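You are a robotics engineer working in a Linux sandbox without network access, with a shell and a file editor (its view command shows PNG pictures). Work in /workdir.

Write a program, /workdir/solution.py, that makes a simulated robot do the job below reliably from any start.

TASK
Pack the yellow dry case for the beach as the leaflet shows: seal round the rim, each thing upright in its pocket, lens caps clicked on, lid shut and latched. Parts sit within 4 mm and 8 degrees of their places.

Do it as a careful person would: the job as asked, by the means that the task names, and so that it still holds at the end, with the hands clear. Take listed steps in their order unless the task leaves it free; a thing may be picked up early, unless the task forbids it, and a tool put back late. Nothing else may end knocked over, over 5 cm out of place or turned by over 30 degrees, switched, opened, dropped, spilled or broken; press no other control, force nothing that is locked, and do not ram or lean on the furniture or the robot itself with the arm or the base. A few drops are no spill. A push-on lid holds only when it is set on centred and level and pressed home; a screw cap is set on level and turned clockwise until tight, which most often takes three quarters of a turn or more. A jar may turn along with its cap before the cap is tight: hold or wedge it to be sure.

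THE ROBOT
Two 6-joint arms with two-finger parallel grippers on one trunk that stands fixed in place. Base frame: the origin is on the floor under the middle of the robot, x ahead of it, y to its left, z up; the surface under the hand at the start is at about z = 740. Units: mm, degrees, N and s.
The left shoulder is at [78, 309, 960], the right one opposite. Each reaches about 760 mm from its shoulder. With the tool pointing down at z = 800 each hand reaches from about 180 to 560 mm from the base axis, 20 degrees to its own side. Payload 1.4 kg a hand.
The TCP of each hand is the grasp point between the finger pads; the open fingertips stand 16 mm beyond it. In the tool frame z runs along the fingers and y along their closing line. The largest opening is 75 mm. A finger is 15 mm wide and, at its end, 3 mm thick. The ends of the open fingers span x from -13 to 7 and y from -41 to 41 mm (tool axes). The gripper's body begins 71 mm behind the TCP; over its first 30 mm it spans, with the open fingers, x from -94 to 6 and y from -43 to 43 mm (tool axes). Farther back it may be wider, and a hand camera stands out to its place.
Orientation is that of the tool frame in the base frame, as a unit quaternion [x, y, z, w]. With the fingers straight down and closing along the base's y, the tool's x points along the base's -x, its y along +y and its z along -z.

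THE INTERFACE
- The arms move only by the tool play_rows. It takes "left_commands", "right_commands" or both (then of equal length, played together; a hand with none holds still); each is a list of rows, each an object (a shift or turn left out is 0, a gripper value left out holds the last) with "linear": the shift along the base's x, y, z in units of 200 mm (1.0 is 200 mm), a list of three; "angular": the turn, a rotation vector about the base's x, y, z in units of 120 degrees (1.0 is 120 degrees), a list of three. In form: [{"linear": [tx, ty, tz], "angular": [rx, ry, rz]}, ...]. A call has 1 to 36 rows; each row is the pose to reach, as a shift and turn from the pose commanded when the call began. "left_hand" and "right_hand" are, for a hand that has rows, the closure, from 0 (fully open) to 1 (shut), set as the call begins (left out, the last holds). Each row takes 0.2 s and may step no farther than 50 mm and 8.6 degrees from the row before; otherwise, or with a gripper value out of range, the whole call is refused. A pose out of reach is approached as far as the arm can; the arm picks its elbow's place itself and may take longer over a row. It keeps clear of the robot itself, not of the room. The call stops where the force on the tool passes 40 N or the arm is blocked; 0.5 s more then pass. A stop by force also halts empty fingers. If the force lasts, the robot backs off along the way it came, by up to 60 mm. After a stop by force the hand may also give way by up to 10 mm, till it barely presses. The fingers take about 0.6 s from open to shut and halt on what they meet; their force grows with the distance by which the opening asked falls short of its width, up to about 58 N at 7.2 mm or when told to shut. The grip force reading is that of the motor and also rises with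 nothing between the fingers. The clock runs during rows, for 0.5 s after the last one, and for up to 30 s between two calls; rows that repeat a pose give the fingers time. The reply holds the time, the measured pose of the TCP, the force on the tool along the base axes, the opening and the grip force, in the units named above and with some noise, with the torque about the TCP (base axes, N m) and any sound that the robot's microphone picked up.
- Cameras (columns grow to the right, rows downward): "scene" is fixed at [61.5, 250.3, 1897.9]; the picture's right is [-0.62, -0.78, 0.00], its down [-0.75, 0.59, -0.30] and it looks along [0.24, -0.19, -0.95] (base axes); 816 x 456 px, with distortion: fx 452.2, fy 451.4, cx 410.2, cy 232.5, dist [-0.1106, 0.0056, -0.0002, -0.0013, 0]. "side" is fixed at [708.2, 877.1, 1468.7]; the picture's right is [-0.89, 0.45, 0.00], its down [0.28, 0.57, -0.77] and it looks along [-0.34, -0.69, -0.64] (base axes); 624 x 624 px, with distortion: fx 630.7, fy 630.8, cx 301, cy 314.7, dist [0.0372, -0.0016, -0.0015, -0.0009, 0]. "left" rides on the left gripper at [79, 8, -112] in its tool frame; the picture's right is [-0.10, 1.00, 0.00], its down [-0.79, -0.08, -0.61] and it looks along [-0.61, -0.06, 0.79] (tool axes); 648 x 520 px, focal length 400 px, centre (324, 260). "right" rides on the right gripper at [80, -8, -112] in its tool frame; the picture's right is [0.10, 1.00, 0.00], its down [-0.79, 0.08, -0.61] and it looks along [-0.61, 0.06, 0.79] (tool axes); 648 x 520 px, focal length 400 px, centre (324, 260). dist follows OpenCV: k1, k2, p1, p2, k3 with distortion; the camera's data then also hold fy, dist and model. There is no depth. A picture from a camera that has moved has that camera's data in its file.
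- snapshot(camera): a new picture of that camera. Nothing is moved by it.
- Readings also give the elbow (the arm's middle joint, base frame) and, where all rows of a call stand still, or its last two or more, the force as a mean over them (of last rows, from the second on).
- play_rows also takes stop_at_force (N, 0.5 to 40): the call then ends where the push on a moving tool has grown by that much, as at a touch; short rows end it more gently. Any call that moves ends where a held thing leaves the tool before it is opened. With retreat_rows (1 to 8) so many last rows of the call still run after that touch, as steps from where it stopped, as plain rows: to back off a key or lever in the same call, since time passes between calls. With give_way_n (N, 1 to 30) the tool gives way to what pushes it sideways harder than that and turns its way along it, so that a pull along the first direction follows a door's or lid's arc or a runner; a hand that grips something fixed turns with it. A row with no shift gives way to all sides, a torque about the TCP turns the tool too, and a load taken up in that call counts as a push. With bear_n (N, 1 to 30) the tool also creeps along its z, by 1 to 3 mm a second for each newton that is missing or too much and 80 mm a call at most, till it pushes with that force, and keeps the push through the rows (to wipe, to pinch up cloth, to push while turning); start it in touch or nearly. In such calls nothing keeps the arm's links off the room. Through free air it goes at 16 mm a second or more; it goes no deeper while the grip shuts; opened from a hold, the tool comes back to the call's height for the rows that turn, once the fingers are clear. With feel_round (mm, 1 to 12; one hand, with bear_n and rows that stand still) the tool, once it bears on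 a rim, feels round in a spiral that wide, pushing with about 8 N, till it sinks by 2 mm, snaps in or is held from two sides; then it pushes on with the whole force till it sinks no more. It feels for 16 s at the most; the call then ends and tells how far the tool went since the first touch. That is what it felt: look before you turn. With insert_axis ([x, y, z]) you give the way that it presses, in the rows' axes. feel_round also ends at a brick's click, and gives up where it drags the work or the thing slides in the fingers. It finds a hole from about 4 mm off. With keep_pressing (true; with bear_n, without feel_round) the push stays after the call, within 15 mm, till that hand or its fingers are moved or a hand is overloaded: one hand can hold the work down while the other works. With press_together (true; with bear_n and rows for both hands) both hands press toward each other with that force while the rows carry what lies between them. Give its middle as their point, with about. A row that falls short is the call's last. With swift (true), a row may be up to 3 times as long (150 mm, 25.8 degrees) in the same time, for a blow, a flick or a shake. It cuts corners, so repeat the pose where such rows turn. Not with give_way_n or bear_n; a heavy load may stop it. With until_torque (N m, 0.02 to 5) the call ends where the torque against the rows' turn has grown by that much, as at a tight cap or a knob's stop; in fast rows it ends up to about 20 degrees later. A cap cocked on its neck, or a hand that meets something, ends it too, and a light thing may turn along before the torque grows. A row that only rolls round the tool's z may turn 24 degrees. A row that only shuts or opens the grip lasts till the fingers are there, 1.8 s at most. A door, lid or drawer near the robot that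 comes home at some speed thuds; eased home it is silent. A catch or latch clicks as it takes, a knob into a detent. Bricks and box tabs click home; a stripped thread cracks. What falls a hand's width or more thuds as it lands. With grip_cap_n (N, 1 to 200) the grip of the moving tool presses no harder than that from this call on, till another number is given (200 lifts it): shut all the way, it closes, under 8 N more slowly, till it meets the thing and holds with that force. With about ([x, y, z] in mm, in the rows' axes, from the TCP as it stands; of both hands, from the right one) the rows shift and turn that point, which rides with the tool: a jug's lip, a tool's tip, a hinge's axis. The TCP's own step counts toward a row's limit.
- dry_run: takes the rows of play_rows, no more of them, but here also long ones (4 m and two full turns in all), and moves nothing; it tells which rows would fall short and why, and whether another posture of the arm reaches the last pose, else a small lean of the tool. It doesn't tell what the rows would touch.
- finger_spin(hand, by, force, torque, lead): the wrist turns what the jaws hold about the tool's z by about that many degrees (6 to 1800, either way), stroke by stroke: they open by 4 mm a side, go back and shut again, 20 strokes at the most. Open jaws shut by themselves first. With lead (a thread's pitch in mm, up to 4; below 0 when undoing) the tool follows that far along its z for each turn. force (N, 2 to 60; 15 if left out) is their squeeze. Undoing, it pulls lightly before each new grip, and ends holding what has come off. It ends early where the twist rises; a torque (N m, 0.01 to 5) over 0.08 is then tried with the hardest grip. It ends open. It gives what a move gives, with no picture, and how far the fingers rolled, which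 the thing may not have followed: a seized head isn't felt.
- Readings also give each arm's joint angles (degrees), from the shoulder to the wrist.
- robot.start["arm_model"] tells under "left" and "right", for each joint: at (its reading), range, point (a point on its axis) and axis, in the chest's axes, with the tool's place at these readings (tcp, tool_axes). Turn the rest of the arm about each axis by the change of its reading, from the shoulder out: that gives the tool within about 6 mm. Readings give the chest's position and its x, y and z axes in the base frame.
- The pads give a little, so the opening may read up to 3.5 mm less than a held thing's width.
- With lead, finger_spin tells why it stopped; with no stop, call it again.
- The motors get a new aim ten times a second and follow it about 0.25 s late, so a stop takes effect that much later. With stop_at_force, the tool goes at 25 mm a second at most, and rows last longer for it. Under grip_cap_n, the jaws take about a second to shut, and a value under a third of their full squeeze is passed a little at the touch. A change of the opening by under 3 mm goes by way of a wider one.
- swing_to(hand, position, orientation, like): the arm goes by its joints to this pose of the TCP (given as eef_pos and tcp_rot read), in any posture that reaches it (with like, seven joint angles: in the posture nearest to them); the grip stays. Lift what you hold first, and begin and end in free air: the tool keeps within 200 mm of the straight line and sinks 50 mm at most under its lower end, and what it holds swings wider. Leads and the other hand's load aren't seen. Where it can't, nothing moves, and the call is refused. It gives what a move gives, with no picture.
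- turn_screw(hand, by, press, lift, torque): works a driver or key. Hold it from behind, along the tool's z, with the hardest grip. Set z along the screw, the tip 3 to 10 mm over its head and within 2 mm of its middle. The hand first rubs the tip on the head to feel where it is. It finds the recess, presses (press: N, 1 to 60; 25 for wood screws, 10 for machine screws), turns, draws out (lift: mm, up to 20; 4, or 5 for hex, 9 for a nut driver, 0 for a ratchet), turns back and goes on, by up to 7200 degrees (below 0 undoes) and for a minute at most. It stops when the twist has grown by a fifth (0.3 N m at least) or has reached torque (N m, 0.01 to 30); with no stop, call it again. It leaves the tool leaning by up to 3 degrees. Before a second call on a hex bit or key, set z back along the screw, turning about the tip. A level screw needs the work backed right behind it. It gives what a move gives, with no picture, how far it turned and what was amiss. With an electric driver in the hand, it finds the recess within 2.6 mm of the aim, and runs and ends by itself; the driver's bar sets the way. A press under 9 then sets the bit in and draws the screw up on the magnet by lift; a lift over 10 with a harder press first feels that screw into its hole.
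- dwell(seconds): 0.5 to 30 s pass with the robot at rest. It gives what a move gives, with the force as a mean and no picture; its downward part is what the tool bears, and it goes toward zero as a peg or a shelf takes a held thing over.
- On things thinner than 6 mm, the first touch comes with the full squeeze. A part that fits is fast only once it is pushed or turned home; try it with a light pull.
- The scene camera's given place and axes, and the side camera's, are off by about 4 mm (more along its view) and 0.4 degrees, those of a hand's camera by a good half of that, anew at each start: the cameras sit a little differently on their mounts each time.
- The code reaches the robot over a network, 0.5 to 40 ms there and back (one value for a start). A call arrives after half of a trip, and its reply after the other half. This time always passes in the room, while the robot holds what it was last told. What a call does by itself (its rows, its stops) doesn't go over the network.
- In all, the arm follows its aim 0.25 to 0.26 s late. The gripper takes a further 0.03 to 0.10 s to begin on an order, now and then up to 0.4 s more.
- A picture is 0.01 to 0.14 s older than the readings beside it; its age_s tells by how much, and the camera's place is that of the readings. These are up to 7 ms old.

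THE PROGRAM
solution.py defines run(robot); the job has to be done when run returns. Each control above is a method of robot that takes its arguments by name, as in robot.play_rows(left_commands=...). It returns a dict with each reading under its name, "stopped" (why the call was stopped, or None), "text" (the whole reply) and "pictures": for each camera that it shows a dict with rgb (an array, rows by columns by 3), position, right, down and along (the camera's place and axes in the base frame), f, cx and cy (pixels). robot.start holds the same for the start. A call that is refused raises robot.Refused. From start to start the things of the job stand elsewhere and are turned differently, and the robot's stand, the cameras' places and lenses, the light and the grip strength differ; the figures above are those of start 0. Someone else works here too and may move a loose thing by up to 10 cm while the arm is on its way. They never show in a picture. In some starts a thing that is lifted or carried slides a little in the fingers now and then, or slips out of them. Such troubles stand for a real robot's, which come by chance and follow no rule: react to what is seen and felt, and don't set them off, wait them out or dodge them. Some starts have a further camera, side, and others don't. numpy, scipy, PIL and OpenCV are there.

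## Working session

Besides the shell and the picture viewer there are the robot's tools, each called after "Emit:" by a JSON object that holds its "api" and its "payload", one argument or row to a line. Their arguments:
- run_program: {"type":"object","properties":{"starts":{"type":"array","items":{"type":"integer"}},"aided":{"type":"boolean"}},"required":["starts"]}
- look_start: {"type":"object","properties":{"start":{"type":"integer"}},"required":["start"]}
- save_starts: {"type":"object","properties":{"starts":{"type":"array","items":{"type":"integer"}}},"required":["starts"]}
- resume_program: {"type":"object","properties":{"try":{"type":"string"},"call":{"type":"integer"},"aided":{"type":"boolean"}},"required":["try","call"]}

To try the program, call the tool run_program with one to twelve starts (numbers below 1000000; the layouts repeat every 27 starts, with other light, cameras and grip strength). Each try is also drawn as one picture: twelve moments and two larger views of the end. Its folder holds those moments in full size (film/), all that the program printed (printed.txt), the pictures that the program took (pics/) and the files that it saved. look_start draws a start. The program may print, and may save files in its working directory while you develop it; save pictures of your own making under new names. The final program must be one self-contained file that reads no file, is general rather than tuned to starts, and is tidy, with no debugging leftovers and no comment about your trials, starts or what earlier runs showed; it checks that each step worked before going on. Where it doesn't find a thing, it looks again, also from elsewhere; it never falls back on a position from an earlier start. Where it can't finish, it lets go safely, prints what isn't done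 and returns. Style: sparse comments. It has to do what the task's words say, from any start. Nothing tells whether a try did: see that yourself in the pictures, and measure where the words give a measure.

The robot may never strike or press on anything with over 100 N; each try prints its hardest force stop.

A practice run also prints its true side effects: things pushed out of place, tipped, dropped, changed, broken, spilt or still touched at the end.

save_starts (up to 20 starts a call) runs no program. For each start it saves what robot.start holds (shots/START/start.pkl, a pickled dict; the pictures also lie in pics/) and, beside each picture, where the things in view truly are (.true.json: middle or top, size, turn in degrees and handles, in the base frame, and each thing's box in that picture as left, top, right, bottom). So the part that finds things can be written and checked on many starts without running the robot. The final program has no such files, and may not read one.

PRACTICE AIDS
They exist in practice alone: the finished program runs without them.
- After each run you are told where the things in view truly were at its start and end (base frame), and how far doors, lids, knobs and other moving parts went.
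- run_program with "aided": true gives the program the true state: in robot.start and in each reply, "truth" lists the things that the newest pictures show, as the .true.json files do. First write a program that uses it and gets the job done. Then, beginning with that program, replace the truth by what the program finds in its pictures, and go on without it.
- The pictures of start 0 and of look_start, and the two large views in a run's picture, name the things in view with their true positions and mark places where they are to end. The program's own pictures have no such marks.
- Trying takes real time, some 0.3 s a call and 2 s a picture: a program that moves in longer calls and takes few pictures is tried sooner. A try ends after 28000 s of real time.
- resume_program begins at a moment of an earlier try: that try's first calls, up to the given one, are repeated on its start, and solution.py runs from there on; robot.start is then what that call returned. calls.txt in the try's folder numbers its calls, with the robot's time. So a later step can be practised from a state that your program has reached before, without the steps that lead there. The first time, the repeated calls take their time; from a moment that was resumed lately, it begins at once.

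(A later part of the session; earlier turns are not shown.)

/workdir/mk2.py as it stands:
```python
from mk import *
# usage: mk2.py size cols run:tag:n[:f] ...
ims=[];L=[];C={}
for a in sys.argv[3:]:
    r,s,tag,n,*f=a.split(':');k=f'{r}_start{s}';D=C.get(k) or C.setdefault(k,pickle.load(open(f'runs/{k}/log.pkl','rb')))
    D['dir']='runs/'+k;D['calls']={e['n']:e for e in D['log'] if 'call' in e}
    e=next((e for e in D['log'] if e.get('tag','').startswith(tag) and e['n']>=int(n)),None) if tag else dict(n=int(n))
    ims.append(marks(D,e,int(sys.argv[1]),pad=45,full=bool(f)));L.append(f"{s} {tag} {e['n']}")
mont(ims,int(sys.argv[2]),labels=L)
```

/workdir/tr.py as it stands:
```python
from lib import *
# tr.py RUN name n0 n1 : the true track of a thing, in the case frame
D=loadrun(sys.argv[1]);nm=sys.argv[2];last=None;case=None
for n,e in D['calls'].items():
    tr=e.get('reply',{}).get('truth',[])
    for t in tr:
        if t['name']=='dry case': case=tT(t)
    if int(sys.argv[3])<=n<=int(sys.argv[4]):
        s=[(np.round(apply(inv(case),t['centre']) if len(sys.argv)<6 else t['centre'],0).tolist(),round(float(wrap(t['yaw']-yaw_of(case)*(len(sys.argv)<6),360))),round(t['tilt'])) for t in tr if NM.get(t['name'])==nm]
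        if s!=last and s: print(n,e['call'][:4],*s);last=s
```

Emit:
{"api": "run_program", "payload": {
  "starts": [20,28,26,5,23,24,12,16,21,15,17,18],
  "aided": true
}}

```text
start 20: the program ran to its end; ended at 1193 s after 571 calls; force stops 0; side effects: none; picture: runs/028_start20/film.png
truly, at the start (base frame, mm): dry case middle [359.0, 47.0, 766.0], turned -86.0 degrees; wide lens middle [234.0, 509.0, 767.0], turned -60.0 degrees; macro lens middle [243.0, 311.0, 771.0], turned -80.0 degrees; spare phone middle [436.0, -248.0, 779.0], turned -81.0 degrees; camera card middle [381.0, -216.0, 762.0], turned -81.0 degrees; camera card middle [393.0, -295.0, 762.0], turned -81.0 degrees; orange power bank middle [279.0, -246.0, 769.0], turned 8.0 degrees; spare battery middle [323.0, -481.0, 766.0], turned -21.0 degrees; spare battery middle [558.0, -64.0, 766.0], turned 63.0 degrees; spare battery middle [198.0, 40.0, 766.0], turned 64.0 degrees; pocket card reader middle [204.0, -92.0, 763.0], turned -139.0 degrees; silica gel canister middle [256.0, -340.0, 763.0], turned 13.0 degrees; case seal middle [552.0, 433.0, 746.0], turned 75.0 degrees; large lens cap middle [198.0, 384.0, 746.0], turned -89.0 degrees; small lens cap middle [325.0, 284.0, 746.0], turned 91.0 degrees; left dry case latch middle [229.0, 107.0, 769.0], turned to 65.0 degrees (shut 0.0, open 65.0)
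truly, at the end (base frame, mm): dry case middle [359.0, 48.0, 766.0], turned -86.0 degrees; wide lens middle [394.0, 135.0, 779.0], turned -145.0 degrees; macro lens middle [313.0, 130.0, 783.0], turned -162.0 degrees; spare phone middle [418.0, 14.0, 785.0], turned -86.0 degrees; camera card middle [310.0, -55.0, 779.0], turned -86.0 degrees; camera card middle [343.0, -51.0, 779.0], turned -86.0 degrees; orange power bank middle [372.0, 32.0, 781.0], turned 93.0 degrees; spare battery middle [315.0, 44.0, 778.0], turned 94.0 degrees; spare battery middle [317.0, 15.0, 778.0], turned 94.0 degrees; spare battery middle [314.0, 72.0, 778.0], turned 94.0 degrees; pocket card reader middle [319.0, -17.0, 775.0], turned -87.0 degrees; silica gel canister middle [376.0, -49.0, 775.0], turned -59.0 degrees; case seal middle [360.0, 48.0, 782.0], turned 93.0 degrees; large lens cap middle [394.0, 135.0, 806.0], turned 156.0 degrees; small lens cap middle [313.0, 130.0, 814.0], turned 6.0 degrees; left dry case latch middle [251.0, 109.0, 787.0], turned to 0.0 degrees (shut 0.0, open 65.0)
truly, parts that move: left dry case latch turns from 0 (shut) to 65 (open) degrees: 65 at the start, 0 to 65 on the way, 0 at the end; right dry case latch turns from 0 (shut) to 65 (open) degrees: 65 at the start, 0 to 65 on the way, 0 at the end; dry case lid turns from 0 (shut) to 122 (open) degrees: 122 at the start, -0 to 122 on the way, -0 at the end
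done

start 28: the program ran to its end; ended at 1324 s after 611 calls; force stops 0; side effects: none; picture: runs/028_start28/film.png
truly, at the start (base frame, mm): dry case middle [517.0, 50.0, 766.0], turned -90.0 degrees; wide lens middle [369.0, 388.0, 767.0], turned -86.0 degrees; macro lens middle [386.0, 308.0, 771.0], turned -125.0 degrees; spare phone middle [604.0, -253.0, 779.0], turned -87.0 degrees; camera card middle [552.0, -215.0, 762.0], turned -87.0 degrees; camera card middle [556.0, -295.0, 762.0], turned -87.0 degrees; orange power bank middle [533.0, -126.0, 769.0], turned -180.0 degrees; spare battery middle [395.0, -397.0, 766.0], turned 116.0 degrees; spare battery middle [341.0, -105.0, 766.0], turned 61.0 degrees; spare battery middle [736.0, -115.0, 766.0], turned -14.0 degrees; pocket card reader middle [342.0, -255.0, 763.0], turned -151.0 degrees; silica gel canister middle [479.0, -221.0, 763.0], turned 0.0 degrees; case seal middle [657.0, 388.0, 746.0], turned -159.0 degrees; large lens cap middle [422.0, 619.0, 746.0], turned -66.0 degrees; small lens cap middle [369.0, 222.0, 746.0], turned 103.0 degrees; left dry case latch middle [392.0, 118.0, 769.0], turned to 65.0 degrees (shut 0.0, open 65.0)
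truly, at the end (base frame, mm): dry case middle [517.0, 51.0, 766.0], turned -90.0 degrees; wide lens middle [557.0, 135.0, 779.0], turned -86.0 degrees; macro lens middle [477.0, 136.0, 783.0], turned 145.0 degrees; spare phone middle [574.0, 13.0, 785.0], turned -90.0 degrees; camera card middle [493.0, -48.0, 779.0], turned -90.0 degrees; camera card middle [460.0, -48.0, 779.0], turned -90.0 degrees; orange power bank middle [529.0, 34.0, 781.0], turned -90.0 degrees; spare battery middle [475.0, 48.0, 778.0], turned 90.0 degrees; spare battery middle [473.0, 78.0, 778.0], turned 90.0 degrees; spare battery middle [474.0, 19.0, 778.0], turned 90.0 degrees; pocket card reader middle [474.0, -11.0, 775.0], turned -90.0 degrees; silica gel canister middle [529.0, -48.0, 775.0], turned 29.0 degrees; case seal middle [518.0, 51.0, 782.0], turned 90.0 degrees; large lens cap middle [557.0, 135.0, 806.0], turned -111.0 degrees; small lens cap middle [477.0, 136.0, 814.0], turned -47.0 degrees; left dry case latch middle [413.0, 119.0, 787.0], turned to 0.0 degrees (shut 0.0, open 65.0)
truly, parts that move: left dry case latch turns from 0 (shut) to 65 (open) degrees: 65 at the start, -0 to 65 on the way, 0 at the end; dry case lid turns from 0 (shut) to 122 (open) degrees: 122 at the start, -0 to 122 on the way, -0 at the end; right dry case latch turns from 0 (shut) to 65 (open) degrees: 65 at the start, 0 to 65 on the way, 0 at the end
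done

start 26: the program ran to its end; ended at 1065 s after 530 calls; force stops 0; side effects: none; picture: runs/028_start26/film.png
truly, at the start (base frame, mm): dry case middle [488.0, 43.0, 766.0], turned -89.0 degrees; wide lens middle [392.0, 480.0, 767.0], turned -178.0 degrees; macro lens middle [678.0, 194.0, 771.0], turned -24.0 degrees; spare phone middle [657.0, -236.0, 779.0], turned -93.0 degrees; camera card middle [609.0, -193.0, 762.0], turned -93.0 degrees; camera card middle [605.0, -273.0, 762.0], turned -93.0 degrees; orange power bank middle [529.0, -241.0, 769.0], turned -100.0 degrees; spare battery middle [471.0, -366.0, 766.0], turned 108.0 degrees; spare battery middle [453.0, -293.0, 766.0], turned -171.0 degrees; spare battery middle [343.0, 146.0, 766.0], turned -26.0 degrees; pocket card reader middle [321.0, -244.0, 763.0], turned -16.0 degrees; silica gel canister middle [352.0, -402.0, 763.0], turned -56.0 degrees; case seal middle [678.0, 404.0, 746.0], turned 153.0 degrees; large lens cap middle [438.0, 384.0, 746.0], turned 88.0 degrees; small lens cap middle [428.0, 256.0, 746.0], turned 59.0 degrees; left dry case latch middle [362.0, 108.0, 769.0], turned to 65.0 degrees (shut 0.0, open 65.0)
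truly, at the end (base frame, mm): dry case middle [489.0, 43.0, 766.0], turned -89.0 degrees; wide lens middle [528.0, 128.0, 779.0], turned 47.0 degrees; macro lens middle [446.0, 127.0, 783.0], turned -69.0 degrees; spare phone middle [546.0, 7.0, 785.0], turned -89.0 degrees; camera card middle [467.0, -55.0, 779.0], turned -89.0 degrees; camera card middle [435.0, -55.0, 779.0], turned -89.0 degrees; orange power bank middle [501.0, 28.0, 781.0], turned -89.0 degrees; spare battery middle [446.0, 41.0, 778.0], turned -89.0 degrees; spare battery middle [447.0, 12.0, 778.0], turned -89.0 degrees; spare battery middle [445.0, 70.0, 778.0], turned -89.0 degrees; pocket card reader middle [448.0, -20.0, 775.0], turned -89.0 degrees; silica gel canister middle [503.0, -55.0, 775.0], turned -26.0 degrees; case seal middle [489.0, 44.0, 782.0], turned 91.0 degrees; large lens cap middle [528.0, 128.0, 806.0], turned 42.0 degrees; small lens cap middle [446.0, 127.0, 814.0], turned -151.0 degrees; left dry case latch middle [383.0, 109.0, 787.0], turned to 0.0 degrees (shut 0.0, open 65.0)
truly, parts that move: left dry case latch turns from 0 (shut) to 65 (open) degrees: 65 at the start, -0 to 65 on the way, 0 at the end; right dry case latch turns from 0 (shut) to 65 (open) degrees: 65 at the start, -0 to 65 on the way, 0 at the end; dry case lid turns from 0 (shut) to 122 (open) degrees: 122 at the start, -0 to 122 on the way, -0 at the end
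done

start 5: the program ran to its end; ended at 2482 s after 988 calls; force stops 2, the hardest at 44 N; side effects: none; picture: runs/028_start5/film.png
truly, at the start (base frame, mm): dry case middle [468.0, 100.0, 766.0], turned -90.0 degrees; wide lens middle [309.0, 238.0, 767.0], turned 27.0 degrees; macro lens middle [340.0, 532.0, 771.0], turned 90.0 degrees; spare phone middle [601.0, -167.0, 779.0], turned -111.0 degrees; camera card middle [568.0, -112.0, 762.0], turned -111.0 degrees; camera card middle [540.0, -187.0, 762.0], turned -111.0 degrees; orange power bank middle [475.0, -132.0, 769.0], turned -83.0 degrees; spare battery middle [336.0, -274.0, 766.0], turned -139.0 degrees; spare battery middle [285.0, 158.0, 766.0], turned 92.0 degrees; spare battery middle [526.0, -341.0, 766.0], turned -147.0 degrees; pocket card reader middle [298.0, -180.0, 763.0], turned 179.0 degrees; silica gel canister middle [438.0, -273.0, 763.0], turned -104.0 degrees; case seal middle [571.0, 443.0, 746.0], turned 33.0 degrees; large lens cap middle [307.0, 633.0, 746.0], turned 161.0 degrees; small lens cap middle [302.0, -2.0, 746.0], turned -17.0 degrees; left dry case latch middle [342.0, 168.0, 769.0], turned to 65.0 degrees (shut 0.0, open 65.0)
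truly, at the end (base frame, mm): dry case middle [466.0, 101.0, 766.0], turned -91.0 degrees; wide lens middle [507.0, 184.0, 779.0], turned 8.0 degrees; macro lens middle [426.0, 185.0, 783.0], turned -4.0 degrees; spare phone middle [629.0, -150.0, 779.0], turned -94.0 degrees; camera card middle [408.0, 3.0, 779.0], turned -91.0 degrees; camera card middle [573.0, -186.0, 762.0], turned -94.0 degrees; orange power bank middle [477.0, 84.0, 781.0], turned 90.0 degrees; spare battery middle [356.0, -259.0, 766.0], turned -139.0 degrees; spare battery middle [423.0, 128.0, 778.0], turned 89.0 degrees; spare battery middle [422.0, 101.0, 778.0], turned -91.0 degrees; pocket card reader middle [422.0, 40.0, 775.0], turned 89.0 degrees; silica gel canister middle [477.0, 3.0, 775.0], turned 155.0 degrees; case seal middle [467.0, 101.0, 782.0], turned 89.0 degrees; large lens cap middle [507.0, 184.0, 806.0], turned -126.0 degrees; small lens cap middle [426.0, 185.0, 814.0], turned 70.0 degrees; left dry case latch middle [363.0, 171.0, 787.0], turned to 0.0 degrees (shut 0.0, open 65.0)
truly, parts that move: left dry case latch turns from 0 (shut) to 65 (open) degrees: 65 at the start, -0 to 65 on the way, 0 at the end; dry case lid turns from 0 (shut) to 122 (open) degrees: 122 at the start, -0 to 122 on the way, -0 at the end; right dry case latch turns from 0 (shut) to 65 (open) degrees: 65 at the start, 0 to 65 on the way, 0 at the end
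SKIP the phone does not stay in its place
SKIP the battery does not stay in its place
done

start 23: the program ran to its end; ended at 1120 s after 541 calls; force stops 0; side effects: none; picture: runs/028_start23/film.png
truly, at the start (base frame, mm): dry case middle [523.0, 171.0, 766.0], turned -88.0 degrees; wide lens middle [376.0, 642.0, 767.0], turned -85.0 degrees; macro lens middle [342.0, 245.0, 771.0], turned -167.0 degrees; spare phone middle [603.0, -184.0, 779.0], turned -88.0 degrees; camera card middle [551.0, -146.0, 762.0], turned -88.0 degrees; camera card middle [555.0, -226.0, 762.0], turned -88.0 degrees; orange power bank middle [367.0, 13.0, 769.0], turned 71.0 degrees; spare battery middle [406.0, -159.0, 766.0], turned 165.0 degrees; spare battery middle [348.0, -175.0, 766.0], turned -23.0 degrees; spare battery middle [559.0, -58.0, 766.0], turned -96.0 degrees; pocket card reader middle [479.0, -248.0, 763.0], turned 37.0 degrees; silica gel canister middle [435.0, -111.0, 763.0], turned 90.0 degrees; case seal middle [607.0, 540.0, 746.0], turned 37.0 degrees; large lens cap middle [358.0, 435.0, 746.0], turned 16.0 degrees; small lens cap middle [354.0, 340.0, 746.0], turned -125.0 degrees; left dry case latch middle [395.0, 235.0, 769.0], turned to 65.0 degrees (shut 0.0, open 65.0)
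truly, at the end (base frame, mm): dry case middle [522.0, 171.0, 766.0], turned -88.0 degrees; wide lens middle [560.0, 257.0, 779.0], turned -110.0 degrees; macro lens middle [480.0, 253.0, 783.0], turned 103.0 degrees; spare phone middle [579.0, 136.0, 785.0], turned -88.0 degrees; camera card middle [502.0, 73.0, 779.0], turned -88.0 degrees; camera card middle [471.0, 72.0, 779.0], turned -88.0 degrees; orange power bank middle [534.0, 156.0, 781.0], turned -88.0 degrees; spare battery middle [478.0, 196.0, 778.0], turned 92.0 degrees; spare battery middle [479.0, 138.0, 778.0], turned 92.0 degrees; spare battery middle [480.0, 167.0, 778.0], turned -88.0 degrees; pocket card reader middle [481.0, 109.0, 775.0], turned 92.0 degrees; silica gel canister middle [538.0, 73.0, 775.0], turned 78.0 degrees; case seal middle [523.0, 171.0, 782.0], turned -88.0 degrees; large lens cap middle [560.0, 257.0, 806.0], turned 94.0 degrees; small lens cap middle [480.0, 253.0, 814.0], turned -63.0 degrees; left dry case latch middle [416.0, 236.0, 787.0], turned to 0.0 degrees (shut 0.0, open 65.0)
truly, parts that move: left dry case latch turns from 0 (shut) to 65 (open) degrees: 65 at the start, -0 to 65 on the way, 0 at the end; right dry case latch turns from 0 (shut) to 65 (open) degrees: 65 at the start, -0 to 65 on the way, 0 at the end; dry case lid turns from 0 (shut) to 122 (open) degrees: 122 at the start, -0 to 122 on the way, -0 at the end
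done

start 24: the program ran to its end; ended at 925 s after 483 calls; force stops 0; side effects: none; picture: runs/028_start24/film.png
truly, at the start (base frame, mm): dry case middle [506.0, 125.0, 766.0], turned -85.0 degrees; wide lens middle [420.0, 452.0, 767.0], turned 116.0 degrees; macro lens middle [444.0, 549.0, 771.0], turned 115.0 degrees; spare phone middle [564.0, -220.0, 779.0], turned -90.0 degrees; camera card middle [514.0, -180.0, 762.0], turned -90.0 degrees; camera card middle [514.0, -260.0, 762.0], turned -90.0 degrees; orange power bank middle [342.0, -204.0, 769.0], turned -139.0 degrees; spare battery middle [294.0, -367.0, 766.0], turned 4.0 degrees; spare battery middle [453.0, -66.0, 766.0], turned 119.0 degrees; spare battery middle [457.0, -263.0, 766.0], turned 4.0 degrees; pocket card reader middle [359.0, -294.0, 763.0], turned 179.0 degrees; silica gel canister middle [550.0, -89.0, 763.0], turned 112.0 degrees; case seal middle [619.0, 469.0, 746.0], turned -102.0 degrees; large lens cap middle [398.0, 355.0, 746.0], turned -179.0 degrees; small lens cap middle [327.0, 223.0, 746.0], turned -108.0 degrees; left dry case latch middle [376.0, 182.0, 769.0], turned to 65.0 degrees (shut 0.0, open 65.0)
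truly, at the end (base frame, mm): dry case middle [507.0, 125.0, 766.0], turned -85.0 degrees; wide lens middle [539.0, 213.0, 779.0], turned -148.0 degrees; macro lens middle [459.0, 205.0, 783.0], turned -74.0 degrees; spare phone middle [565.0, 93.0, 785.0], turned -85.0 degrees; camera card middle [490.0, 26.0, 779.0], turned -85.0 degrees; camera card middle [459.0, 23.0, 779.0], turned -85.0 degrees; orange power bank middle [520.0, 110.0, 781.0], turned -85.0 degrees; spare battery middle [466.0, 91.0, 778.0], turned 96.0 degrees; spare battery middle [461.0, 148.0, 778.0], turned 95.0 degrees; spare battery middle [464.0, 119.0, 778.0], turned 95.0 degrees; pocket card reader middle [469.0, 60.0, 775.0], turned -85.0 degrees; silica gel canister middle [526.0, 29.0, 775.0], turned 148.0 degrees; case seal middle [508.0, 125.0, 782.0], turned -85.0 degrees; large lens cap middle [539.0, 213.0, 806.0], turned 173.0 degrees; small lens cap middle [459.0, 205.0, 814.0], turned 93.0 degrees; left dry case latch middle [397.0, 184.0, 787.0], turned to 0.0 degrees (shut 0.0, open 65.0)
truly, parts that move: left dry case latch turns from 0 (shut) to 65 (open) degrees: 65 at the start, -0 to 65 on the way, 0 at the end; dry case lid turns from 0 (shut) to 122 (open) degrees: 122 at the start, -0 to 122 on the way, -0 at the end; right dry case latch turns from 0 (shut) to 65 (open) degrees: 65 at the start, -0 to 65 on the way, 0 at the end
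done

start 12: the program ran to its end; ended at 1120 s after 537 calls; force stops 0; side effects: none; picture: runs/028_start12/film.png
truly, at the start (base frame, mm): dry case middle [510.0, 104.0, 766.0], turned -90.0 degrees; wide lens middle [456.0, 539.0, 767.0], turned 27.0 degrees; macro lens middle [426.0, 388.0, 771.0], turned -23.0 degrees; spare phone middle [665.0, -141.0, 779.0], turned -86.0 degrees; camera card middle [612.0, -105.0, 762.0], turned -86.0 degrees; camera card middle [618.0, -185.0, 762.0], turned -86.0 degrees; orange power bank middle [542.0, -336.0, 769.0], turned -23.0 degrees; spare battery middle [352.0, 126.0, 766.0], turned 68.0 degrees; spare battery middle [535.0, -160.0, 766.0], turned -38.0 degrees; spare battery middle [483.0, -99.0, 766.0], turned -60.0 degrees; pocket card reader middle [379.0, -122.0, 763.0], turned -91.0 degrees; silica gel canister middle [403.0, -312.0, 763.0], turned 32.0 degrees; case seal middle [678.0, 436.0, 746.0], turned -109.0 degrees; large lens cap middle [346.0, 298.0, 746.0], turned 160.0 degrees; small lens cap middle [432.0, 310.0, 746.0], turned 69.0 degrees; right dry case latch middle [384.0, 37.0, 769.0], turned to 65.0 degrees (shut 0.0, open 65.0)
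truly, at the end (base frame, mm): dry case middle [510.0, 105.0, 766.0], turned -90.0 degrees; wide lens middle [549.0, 189.0, 779.0], turned 163.0 degrees; macro lens middle [469.0, 189.0, 783.0], turned -112.0 degrees; spare phone middle [565.0, 67.0, 785.0], turned -90.0 degrees; camera card middle [486.0, 7.0, 779.0], turned -88.0 degrees; camera card middle [455.0, 6.0, 779.0], turned -90.0 degrees; orange power bank middle [521.0, 89.0, 781.0], turned 90.0 degrees; spare battery middle [467.0, 132.0, 778.0], turned 90.0 degrees; spare battery middle [466.0, 75.0, 778.0], turned 89.0 degrees; spare battery middle [467.0, 102.0, 778.0], turned -90.0 degrees; pocket card reader middle [467.0, 44.0, 775.0], turned -90.0 degrees; silica gel canister middle [521.0, 6.0, 775.0], turned 63.0 degrees; case seal middle [510.0, 105.0, 782.0], turned -90.0 degrees; large lens cap middle [549.0, 189.0, 806.0], turned -18.0 degrees; small lens cap middle [469.0, 189.0, 814.0], turned 10.0 degrees; left dry case latch middle [406.0, 173.0, 787.0], turned to 0.0 degrees (shut 0.0, open 65.0)
truly, parts that move: right dry case latch turns from 0 (shut) to 65 (open) degrees: 65 at the start, 0.1 to 65 on the way, 0.1 at the end; left dry case latch turns from 0 (shut) to 65 (open) degrees: 65 at the start, -0 to 65 on the way, 0 at the end; dry case lid turns from 0 (shut) to 122 (open) degrees: 122 at the start, -0 to 122 on the way, -0 at the end
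done

start 16: the program ran to its end; ended at 1055 s after 537 calls; force stops 0; side effects: none; picture: runs/028_start16/film.png
truly, at the start (base frame, mm): dry case middle [522.0, 114.0, 766.0], turned -88.0 degrees; wide lens middle [336.0, 538.0, 767.0], turned -62.0 degrees; macro lens middle [413.0, 421.0, 771.0], turned 69.0 degrees; spare phone middle [664.0, -213.0, 779.0], turned -99.0 degrees; camera card middle [620.0, -166.0, 762.0], turned -99.0 degrees; camera card middle [608.0, -245.0, 762.0], turned -99.0 degrees; orange power bank middle [445.0, -259.0, 769.0], turned 168.0 degrees; spare battery middle [366.0, -332.0, 766.0], turned -33.0 degrees; spare battery middle [367.0, -168.0, 766.0], turned 123.0 degrees; spare battery middle [543.0, -124.0, 766.0], turned 161.0 degrees; pocket card reader middle [636.0, -362.0, 763.0], turned -125.0 degrees; silica gel canister middle [350.0, -6.0, 763.0], turned 115.0 degrees; case seal middle [601.0, 437.0, 746.0], turned -91.0 degrees; large lens cap middle [427.0, 638.0, 746.0], turned 9.0 degrees; small lens cap middle [357.0, 294.0, 746.0], turned 23.0 degrees; left dry case latch middle [395.0, 178.0, 769.0], turned to 65.0 degrees (shut 0.0, open 65.0)
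truly, at the end (base frame, mm): dry case middle [522.0, 114.0, 766.0], turned -88.0 degrees; wide lens middle [559.0, 200.0, 779.0], turned -177.0 degrees; macro lens middle [479.0, 197.0, 783.0], turned -20.0 degrees; spare phone middle [579.0, 79.0, 785.0], turned -88.0 degrees; camera card middle [471.0, 13.0, 779.0], turned -88.0 degrees; camera card middle [501.0, 14.0, 779.0], turned -88.0 degrees; orange power bank middle [535.0, 99.0, 781.0], turned -89.0 degrees; spare battery middle [481.0, 83.0, 778.0], turned 92.0 degrees; spare battery middle [477.0, 140.0, 778.0], turned 91.0 degrees; spare battery middle [479.0, 110.0, 778.0], turned -88.0 degrees; pocket card reader middle [480.0, 51.0, 775.0], turned -87.0 degrees; silica gel canister middle [538.0, 17.0, 775.0], turned 129.0 degrees; case seal middle [523.0, 114.0, 782.0], turned -88.0 degrees; large lens cap middle [559.0, 200.0, 806.0], turned 11.0 degrees; small lens cap middle [479.0, 197.0, 814.0], turned 175.0 degrees; left dry case latch middle [416.0, 178.0, 787.0], turned to 0.0 degrees (shut 0.0, open 65.0)
truly, parts that move: left dry case latch turns from 0 (shut) to 65 (open) degrees: 65 at the start, -0 to 65 on the way, 0 at the end; right dry case latch turns from 0 (shut) to 65 (open) degrees: 65 at the start, -0 to 65 on the way, 0 at the end; dry case lid turns from 0 (shut) to 122 (open) degrees: 122 at the start, -0 to 122 on the way, -0 at the end
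done

start 21: the program ran to its end; ended at 1067 s after 523 calls; force stops 0; side effects: none; picture: runs/028_start21/film.png
truly, at the start (base frame, mm): dry case middle [493.0, 3.0, 766.0], turned -94.0 degrees; wide lens middle [411.0, 486.0, 767.0], turned 101.0 degrees; macro lens middle [329.0, 122.0, 771.0], turned -63.0 degrees; spare phone middle [604.0, -322.0, 779.0], turned -71.0 degrees; camera card middle [544.0, -300.0, 762.0], turned -71.0 degrees; camera card middle [569.0, -376.0, 762.0], turned -71.0 degrees; orange power bank middle [411.0, -282.0, 769.0], turned -12.0 degrees; spare battery middle [442.0, -490.0, 766.0], turned -86.0 degrees; spare battery middle [546.0, -181.0, 766.0], turned -25.0 degrees; spare battery middle [394.0, -377.0, 766.0], turned 55.0 degrees; pocket card reader middle [399.0, -193.0, 763.0], turned 65.0 degrees; silica gel canister middle [327.0, -158.0, 763.0], turned -130.0 degrees; case seal middle [708.0, 346.0, 746.0], turned -105.0 degrees; large lens cap middle [334.0, 227.0, 746.0], turned -53.0 degrees; small lens cap middle [486.0, 244.0, 746.0], turned 116.0 degrees; left dry case latch middle [372.0, 79.0, 769.0], turned to 65.0 degrees (shut 0.0, open 65.0)
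truly, at the end (base frame, mm): dry case middle [493.0, 4.0, 766.0], turned -94.0 degrees; wide lens middle [539.0, 85.0, 779.0], turned -146.0 degrees; macro lens middle [459.0, 90.0, 783.0], turned -84.0 degrees; spare phone middle [546.0, -38.0, 785.0], turned -94.0 degrees; camera card middle [464.0, -93.0, 779.0], turned -94.0 degrees; camera card middle [431.0, -91.0, 779.0], turned -94.0 degrees; orange power bank middle [504.0, -13.0, 781.0], turned 86.0 degrees; spare battery middle [450.0, 5.0, 778.0], turned 86.0 degrees; spare battery middle [448.0, -24.0, 778.0], turned 86.0 degrees; spare battery middle [452.0, 34.0, 778.0], turned 86.0 degrees; pocket card reader middle [446.0, -55.0, 775.0], turned 87.0 degrees; silica gel canister middle [498.0, -95.0, 775.0], turned 149.0 degrees; case seal middle [493.0, 3.0, 782.0], turned -94.0 degrees; large lens cap middle [539.0, 85.0, 806.0], turned 31.0 degrees; small lens cap middle [459.0, 90.0, 814.0], turned -70.0 degrees; right dry case latch middle [384.0, -57.0, 787.0], turned to 0.1 degrees (shut 0.0, open 65.0)
truly, parts that move: left dry case latch turns from 0 (shut) to 65 (open) degrees: 65 at the start, -0 to 65 on the way, 0 at the end; right dry case latch turns from 0 (shut) to 65 (open) degrees: 65 at the start, 0.1 to 65 on the way, 0.1 at the end; dry case lid turns from 0 (shut) to 122 (open) degrees: 122 at the start, -0 to 122 on the way, -0 at the end
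done

start 15: the program ran to its end; ended at 887 s after 456 calls; force stops 0; side effects: none; picture: runs/028_start15/film.png
truly, at the start (base frame, mm): dry case middle [386.0, -11.0, 766.0], turned -92.0 degrees; wide lens middle [315.0, 393.0, 767.0], turned -90.0 degrees; macro lens middle [475.0, 190.0, 771.0], turned -28.0 degrees; spare phone middle [555.0, -267.0, 779.0], turned -101.0 degrees; camera card middle [514.0, -218.0, 762.0], turned -101.0 degrees; camera card middle [499.0, -297.0, 762.0], turned -101.0 degrees; orange power bank middle [551.0, -451.0, 769.0], turned -161.0 degrees; spare battery middle [280.0, -401.0, 766.0], turned -90.0 degrees; spare battery middle [357.0, -344.0, 766.0], turned 93.0 degrees; spare battery middle [320.0, -205.0, 766.0], turned -69.0 degrees; pocket card reader middle [252.0, -215.0, 763.0], turned 51.0 degrees; silica gel canister middle [415.0, -204.0, 763.0], turned -41.0 degrees; case seal middle [590.0, 368.0, 746.0], turned -8.0 degrees; large lens cap middle [296.0, 296.0, 746.0], turned -98.0 degrees; small lens cap middle [285.0, 191.0, 746.0], turned 73.0 degrees; right dry case latch middle [258.0, -74.0, 769.0], turned to 65.0 degrees (shut 0.0, open 65.0)
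truly, at the end (base frame, mm): dry case middle [386.0, -11.0, 766.0], turned -93.0 degrees; wide lens middle [430.0, 71.0, 779.0], turned -46.0 degrees; macro lens middle [350.0, 75.0, 783.0], turned -121.0 degrees; spare phone middle [439.0, -51.0, 785.0], turned -93.0 degrees; camera card middle [327.0, -107.0, 779.0], turned -93.0 degrees; camera card middle [358.0, -108.0, 779.0], turned -92.0 degrees; orange power bank middle [397.0, -29.0, 781.0], turned -93.0 degrees; spare battery middle [341.0, -40.0, 778.0], turned -93.0 degrees; spare battery middle [344.0, 17.0, 778.0], turned 87.0 degrees; spare battery middle [343.0, -12.0, 778.0], turned -93.0 degrees; pocket card reader middle [339.0, -71.0, 775.0], turned 87.0 degrees; silica gel canister middle [393.0, -109.0, 775.0], turned -119.0 degrees; case seal middle [387.0, -11.0, 782.0], turned -93.0 degrees; large lens cap middle [430.0, 71.0, 806.0], turned 36.0 degrees; small lens cap middle [350.0, 75.0, 814.0], turned -65.0 degrees; right dry case latch middle [279.0, -74.0, 787.0], turned to 0.1 degrees (shut 0.0, open 65.0)
truly, parts that move: right dry case latch turns from 0 (shut) to 65 (open) degrees: 65 at the start, 0.1 to 65 on the way, 0.1 at the end; dry case lid turns from 0 (shut) to 122 (open) degrees: 122 at the start, -0 to 122 on the way, -0 at the end; left dry case latch turns from 0 (shut) to 65 (open) degrees: 65 at the start, 0 to 65 on the way, 0 at the end
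done

start 17: the program ran to its end; ended at 1019 s after 513 calls; force stops 0; side effects: none; picture: runs/028_start17/film.png
truly, at the start (base frame, mm): dry case middle [417.0, 200.0, 766.0], turned -90.0 degrees; wide lens middle [276.0, 629.0, 767.0], turned 102.0 degrees; macro lens middle [339.0, 387.0, 771.0], turned 136.0 degrees; spare phone middle [568.0, -126.0, 779.0], turned -87.0 degrees; camera card middle [516.0, -89.0, 762.0], turned -87.0 degrees; camera card middle [520.0, -168.0, 762.0], turned -87.0 degrees; orange power bank middle [403.0, -19.0, 769.0], turned 106.0 degrees; spare battery middle [501.0, 22.0, 766.0], turned 72.0 degrees; spare battery middle [267.0, -204.0, 766.0], turned 44.0 degrees; spare battery middle [375.0, -170.0, 766.0], turned -82.0 degrees; pocket card reader middle [444.0, -198.0, 763.0], turned -86.0 degrees; silica gel canister middle [332.0, -22.0, 763.0], turned 141.0 degrees; case seal middle [597.0, 590.0, 746.0], turned 81.0 degrees; large lens cap middle [408.0, 652.0, 746.0], turned 113.0 degrees; small lens cap middle [225.0, 248.0, 746.0], turned -145.0 degrees; left dry case latch middle [292.0, 268.0, 769.0], turned to 65.0 degrees (shut 0.0, open 65.0)
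truly, at the end (base frame, mm): dry case middle [418.0, 200.0, 766.0], turned -90.0 degrees; wide lens middle [458.0, 285.0, 779.0], turned 12.0 degrees; macro lens middle [377.0, 285.0, 783.0], turned 47.0 degrees; spare phone middle [474.0, 163.0, 785.0], turned -90.0 degrees; camera card middle [363.0, 103.0, 779.0], turned -90.0 degrees; camera card middle [395.0, 103.0, 779.0], turned -90.0 degrees; orange power bank middle [429.0, 185.0, 781.0], turned 90.0 degrees; spare battery middle [374.0, 227.0, 778.0], turned 90.0 degrees; spare battery middle [374.0, 170.0, 778.0], turned -91.0 degrees; spare battery middle [375.0, 198.0, 778.0], turned -90.0 degrees; pocket card reader middle [374.0, 139.0, 775.0], turned -90.0 degrees; silica gel canister middle [430.0, 103.0, 775.0], turned 67.0 degrees; case seal middle [418.0, 200.0, 782.0], turned 90.0 degrees; large lens cap middle [458.0, 285.0, 806.0], turned 144.0 degrees; small lens cap middle [377.0, 285.0, 814.0], turned -114.0 degrees; left dry case latch middle [313.0, 268.0, 787.0], turned to 0.0 degrees (shut 0.0, open 65.0)
truly, parts that move: left dry case latch turns from 0 (shut) to 65 (open) degrees: 65 at the start, -0 to 65 on the way, 0 at the end; dry case lid turns from 0 (shut) to 122 (open) degrees: 122 at the start, -0 to 122 on the way, -0 at the end; right dry case latch turns from 0 (shut) to 65 (open) degrees: 65 at the start, 0 to 65 on the way, 0 at the end
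done

start 18: the program ran to its end; ended at 1044 s after 491 calls; force stops 0; side effects: none; picture: runs/028_start18/film.png
truly, at the start (base frame, mm): dry case middle [466.0, 29.0, 766.0], turned -2.0 degrees; wide lens middle [283.0, 358.0, 767.0], turned -41.0 degrees; macro lens middle [289.0, 199.0, 771.0], turned -40.0 degrees; spare phone middle [548.0, -245.0, 779.0], turned -71.0 degrees; camera card middle [487.0, -224.0, 762.0], turned -71.0 degrees; camera card middle [513.0, -299.0, 762.0], turned -71.0 degrees; orange power bank middle [408.0, -271.0, 769.0], turned -67.0 degrees; spare battery middle [309.0, -405.0, 766.0], turned -88.0 degrees; spare battery middle [244.0, -258.0, 766.0], turned -111.0 degrees; spare battery middle [276.0, -75.0, 766.0], turned -148.0 degrees; pocket card reader middle [256.0, -482.0, 763.0], turned -4.0 degrees; silica gel canister middle [383.0, -426.0, 763.0], turned 125.0 degrees; case seal middle [512.0, 324.0, 746.0], turned 92.0 degrees; large lens cap middle [289.0, 560.0, 746.0], turned -110.0 degrees; small lens cap middle [225.0, 115.0, 746.0], turned -80.0 degrees; dry case lid middle [473.0, 208.0, 859.0], turned to 122.0 degrees (shut 0.0, open 122.0)
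truly, at the end (base frame, mm): dry case middle [466.0, 30.0, 766.0], turned -2.0 degrees; wide lens middle [384.0, 72.0, 779.0], turned -29.0 degrees; macro lens middle [381.0, -8.0, 783.0], turned 17.0 degrees; spare phone middle [507.0, 84.0, 785.0], turned -2.0 degrees; camera card middle [564.0, 1.0, 779.0], turned -2.0 degrees; camera card middle [561.0, -31.0, 779.0], turned -2.0 degrees; orange power bank middle [483.0, 42.0, 781.0], turned -2.0 degrees; spare battery middle [438.0, -14.0, 778.0], turned -2.0 degrees; spare battery middle [467.0, -15.0, 778.0], turned 178.0 degrees; spare battery middle [496.0, -15.0, 778.0], turned 177.0 degrees; pocket card reader middle [527.0, -16.0, 775.0], turned 178.0 degrees; silica gel canister middle [565.0, 38.0, 775.0], turned 152.0 degrees; case seal middle [465.0, 30.0, 782.0], turned 178.0 degrees; large lens cap middle [384.0, 72.0, 806.0], turned -53.0 degrees; small lens cap middle [381.0, -8.0, 814.0], turned -84.0 degrees; left dry case latch middle [394.0, -72.0, 787.0], turned to 0.0 degrees (shut 0.0, open 65.0)
truly, parts that move: dry case lid turns from 0 (shut) to 122 (open) degrees: 122 at the start, -0 to 122 on the way, -0 at the end; left dry case latch turns from 0 (shut) to 65 (open) degrees: 65 at the start, -0 to 65 on the way, 0 at the end; right dry case latch turns from 0 (shut) to 65 (open) degrees: 65 at the start, 0 to 65 on the way, 0 at the end
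done
```

```bash
cd /workdir; grep -E "plan|elsewhere|slot|SETBACK|fallen|case moved|TEXT|SKIP|at grip|gripped" runs/028_start5/o.txt | awk '$1>190' | cut -c1-140 | head -64
```

```text
196 plan name=power bank hand=right cost=1.0 passes=0 tilt=30
202 TEXT stopped in row 4 (right hand): the force on the tool passed its limit at 40 N (the readings are from after the stop); the commanded
203 at grip miss=[3.2 -3.7 -11.9 -1.8 -2. 0.9]
203 SETBACK why=the fingers met something at the power bank
208 plan name=power bank hand=left cost=2.0 passes=0 tilt=45
210 SETBACK why=missing
217 fallen name=power bank merits=[256.2 256.4 274.7 230.3 210.5] at=[464.6 -152.9 750.3] up=[-0. 1. 0.] bedded=True
220 plan name=power bank hand=right cost=6.3 passes=1 tilt=90
225 at grip miss=[-7.7 1.4 -3.6 0.1 1.9 -0.2]
225 SETBACK why=the fingers met something at the power bank
230 plan name=power bank hand=right cost=6.9 passes=1 tilt=90
236 at grip miss=[-0.2 0.4 0.1 0. 0.2 -0.2]
237 gripped width=57.4 slid=[-0.4 0. -0. -0. -0.1 0. ] force=51.2
249 at grip miss=[0.2 0.3 0.5 -0.1 -0. -0.1]
250 gripped width=20.5 slid=[0.5 0. -0.3 -0. -0. 0. ] force=51.6
272 plan name=phone hand=right cost=1.8 passes=0 tilt=35
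275 slot d=[-37.7 -25.5 -2. -0.1 -0.4 5.3] q=0.67/178
275 elsewhere d=[-4. 47.5 -2. 3.9 9.2 5.1] room=25.0 slack=7.5
275 SETBACK why=the phone needs another grasp
280 plan name=phone hand=right cost=5.1 passes=0 tilt=45
282 slot d=[-13.7 18.7 11.3 -0.4 1.2 -0.4] q=0.58/204
282 elsewhere d=[22.8 5.1 11. 0.5 -1.7 -0.2] room=25.0 slack=10.0
282 SETBACK why=the phone needs another grasp
287 plan name=phone hand=right cost=8.5 passes=0 tilt=50
289 slot d=[-6.4 -1.7 -3.6 0.4 -0.1 0.1] q=0.61/82
292 at grip miss=[-4.3 -4.8 -7.3 -2. 1.9 -0.5]
292 SETBACK why=the fingers met something at the phone
297 plan name=phone hand=right cost=11.7 passes=0 tilt=50
299 slot d=[3.3 -3.5 -1.8 0.1 -0.9 -0.3] q=0.60/86
302 at grip miss=[-6.5 -4.8 -8.2 -2.2 2.1 -0.3]
302 SETBACK why=the fingers met something at the phone
307 plan name=phone hand=right cost=15.0 passes=0 tilt=50
309 slot d=[-20.3 -16.7 -16. 0.1 0.1 3.5] q=0.51/59
309 SETBACK why=missing
316 fallen name=phone merits=[314.7 295.3 288.5 206.4 268.5] at=[578.1 -186.1 777.2] up=[0. -0.2 1. ] bedded=False
319 plan name=phone hand=right cost=17.5 passes=0 tilt=40
322 SETBACK why=missing
329 fallen name=phone merits=[218.2 198.4 188.2 169.8 137.1] at=[589.4 -216.7 775.9] up=[-0. -0.2 1. ] bedded=False
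333 fallen name=phone merits=[325. 201.5 194.5 184.5] at=[583.8 -189.7 777.9] up=[0. -0.2 1. ] bedded=False
336 plan name=phone hand=right cost=7.5 passes=1 tilt=45
339 SETBACK why=missing
346 fallen name=phone merits=[135.9 122.2 122. 93.4 113. ] at=[589.5 -247.1 796.7] up=[0. -0.1 -1. ] bedded=False
351 fallen name=phone merits=[196.6 160.5] at=[511.1 52. 800.1] up=[0.1 -0.1 1. ] bedded=False
359 fallen name=phone merits=[321.9 175.8 193.6 163.1 126.1] at=[587.7 -186.4 777.2] up=[0. -0.2 1. ] bedded=False
362 plan name=phone hand=right cost=9.4 passes=1 tilt=35
365 SETBACK why=missing
372 fallen name=phone merits=[111.7] at=[538.4 -16.7 801.6] up=[-0.1 0. -1. ] bedded=False
376 fallen name=phone merits=[320.4 301.2 305.2 279.8 280.8] at=[588.2 -174.3 777.7] up=[0. -0.2 1. ] bedded=False
379 plan name=phone hand=right cost=12.5 passes=1 tilt=35
382 SETBACK why=missing
389 fallen name=phone merits=[219. 204.4 166.7 157.3 160.8] at=[592.7 -209.7 796.9] up=[0. -0.2 1. ] bedded=False
393 fallen name=phone merits=[323.5 323.7 165.6 229.6 140.8] at=[594.2 -176.7 778.9] up=[0. -0.2 1. ] bedded=False
396 plan name=phone hand=right cost=14.7 passes=1 tilt=45
399 SETBACK why=missing
406 fallen name=phone merits=[175.5 156.9 164.7 119.3 131.3] at=[600.5 -242.1 809.1] up=[-0. -0.2 1. ] bedded=False
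410 fallen name=phone merits=[312.2 311. 280.6 301.5 253.6] at=[601.1 -174.5 777.8] up=[-0. -0.2 1. ] bedded=False
413 plan name=phone hand=right cost=25.0 passes=0 tilt=30
416 SETBACK why=missing
423 fallen name=phone merits=[189.2 144.9 141.4 120.3 89.7] at=[612.7 -236.9 778. ] up=[0. -0.2 1. ] bedded=False
428 fallen name=phone merits=[149.2 172. ] at=[318.4 159.3 806.1] up=[-1. 0. 0.] bedded=True
433 TEXT stopped in row 16 (right hand): the arm was blocked; the commanded pose is now the measured one
438 fallen name=phone merits=[294.7 159.9 213.4 120.6 106.2] at=[595.1 -175.1 771.1] up=[0. -0.2 1. ] bedded=False
441 plan name=phone hand=right cost=21.8 passes=1 tilt=40
444 SETBACK why=missing
```

```bash
cd /workdir && python3 - 330 4 028:5:spot:198:f 028:5:slot:275:f 028:5:slot:282:f 028:5:slot:289:f 027:5:spot:196:f 027:5:spot:383:f 027:5:spot:387:f 027:5:spot:669:f < mk2.py; python3 - 028_start5 "power bank" 190 212 w < tr.py;  python3 - 028_start5 "phone" 190 312 w < tr.py; sed -n '/^19[6-9] \|^20[0-3] /p' runs/028_start5/o.txt | cut -c1-150
```

```text
190 play ([475.0, -132.0, 769.0], -83, 0)
202 play ([473.0, -119.0, 770.0], -83, 11)
203 dwel ([480.0, -116.0, 750.0], -61, 90)
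190 play ([601.0, -167.0, 779.0], -111, 0)
224 play ([605.0, -168.0, 779.0], -111, 10)
225 play ([604.0, -167.0, 779.0], -111, 8)
226 play ([605.0, -168.0, 779.0], -111, 10)
228 play ([606.0, -168.0, 779.0], -111, 11)
292 play ([605.0, -168.0, 779.0], -111, 9)
293 play ([604.0, -167.0, 779.0], -111, 8)
295 play ([606.0, -168.0, 779.0], -111, 11)
301 play ([604.0, -167.0, 779.0], -111, 8)
302 play ([604.0, -167.0, 779.0], -111, 9)
303 play ([603.0, -167.0, 779.0], -111, 6)
305 play ([606.0, -168.0, 779.0], -111, 11)
196 plan name=power bank hand=right cost=1.0 passes=0 tilt=30
199 spot name=power bank radius=0 merit=1.51 q=0.76/87
202 TEXT stopped in row 4 (right hand): the force on the tool passed its limit at 40 N (the readings are from after the stop); the commanded pose is n
203 at grip miss=[3.2 -3.7 -11.9 -1.8 -2. 0.9]
203 SETBACK why=the fingers met something at the power bank
```

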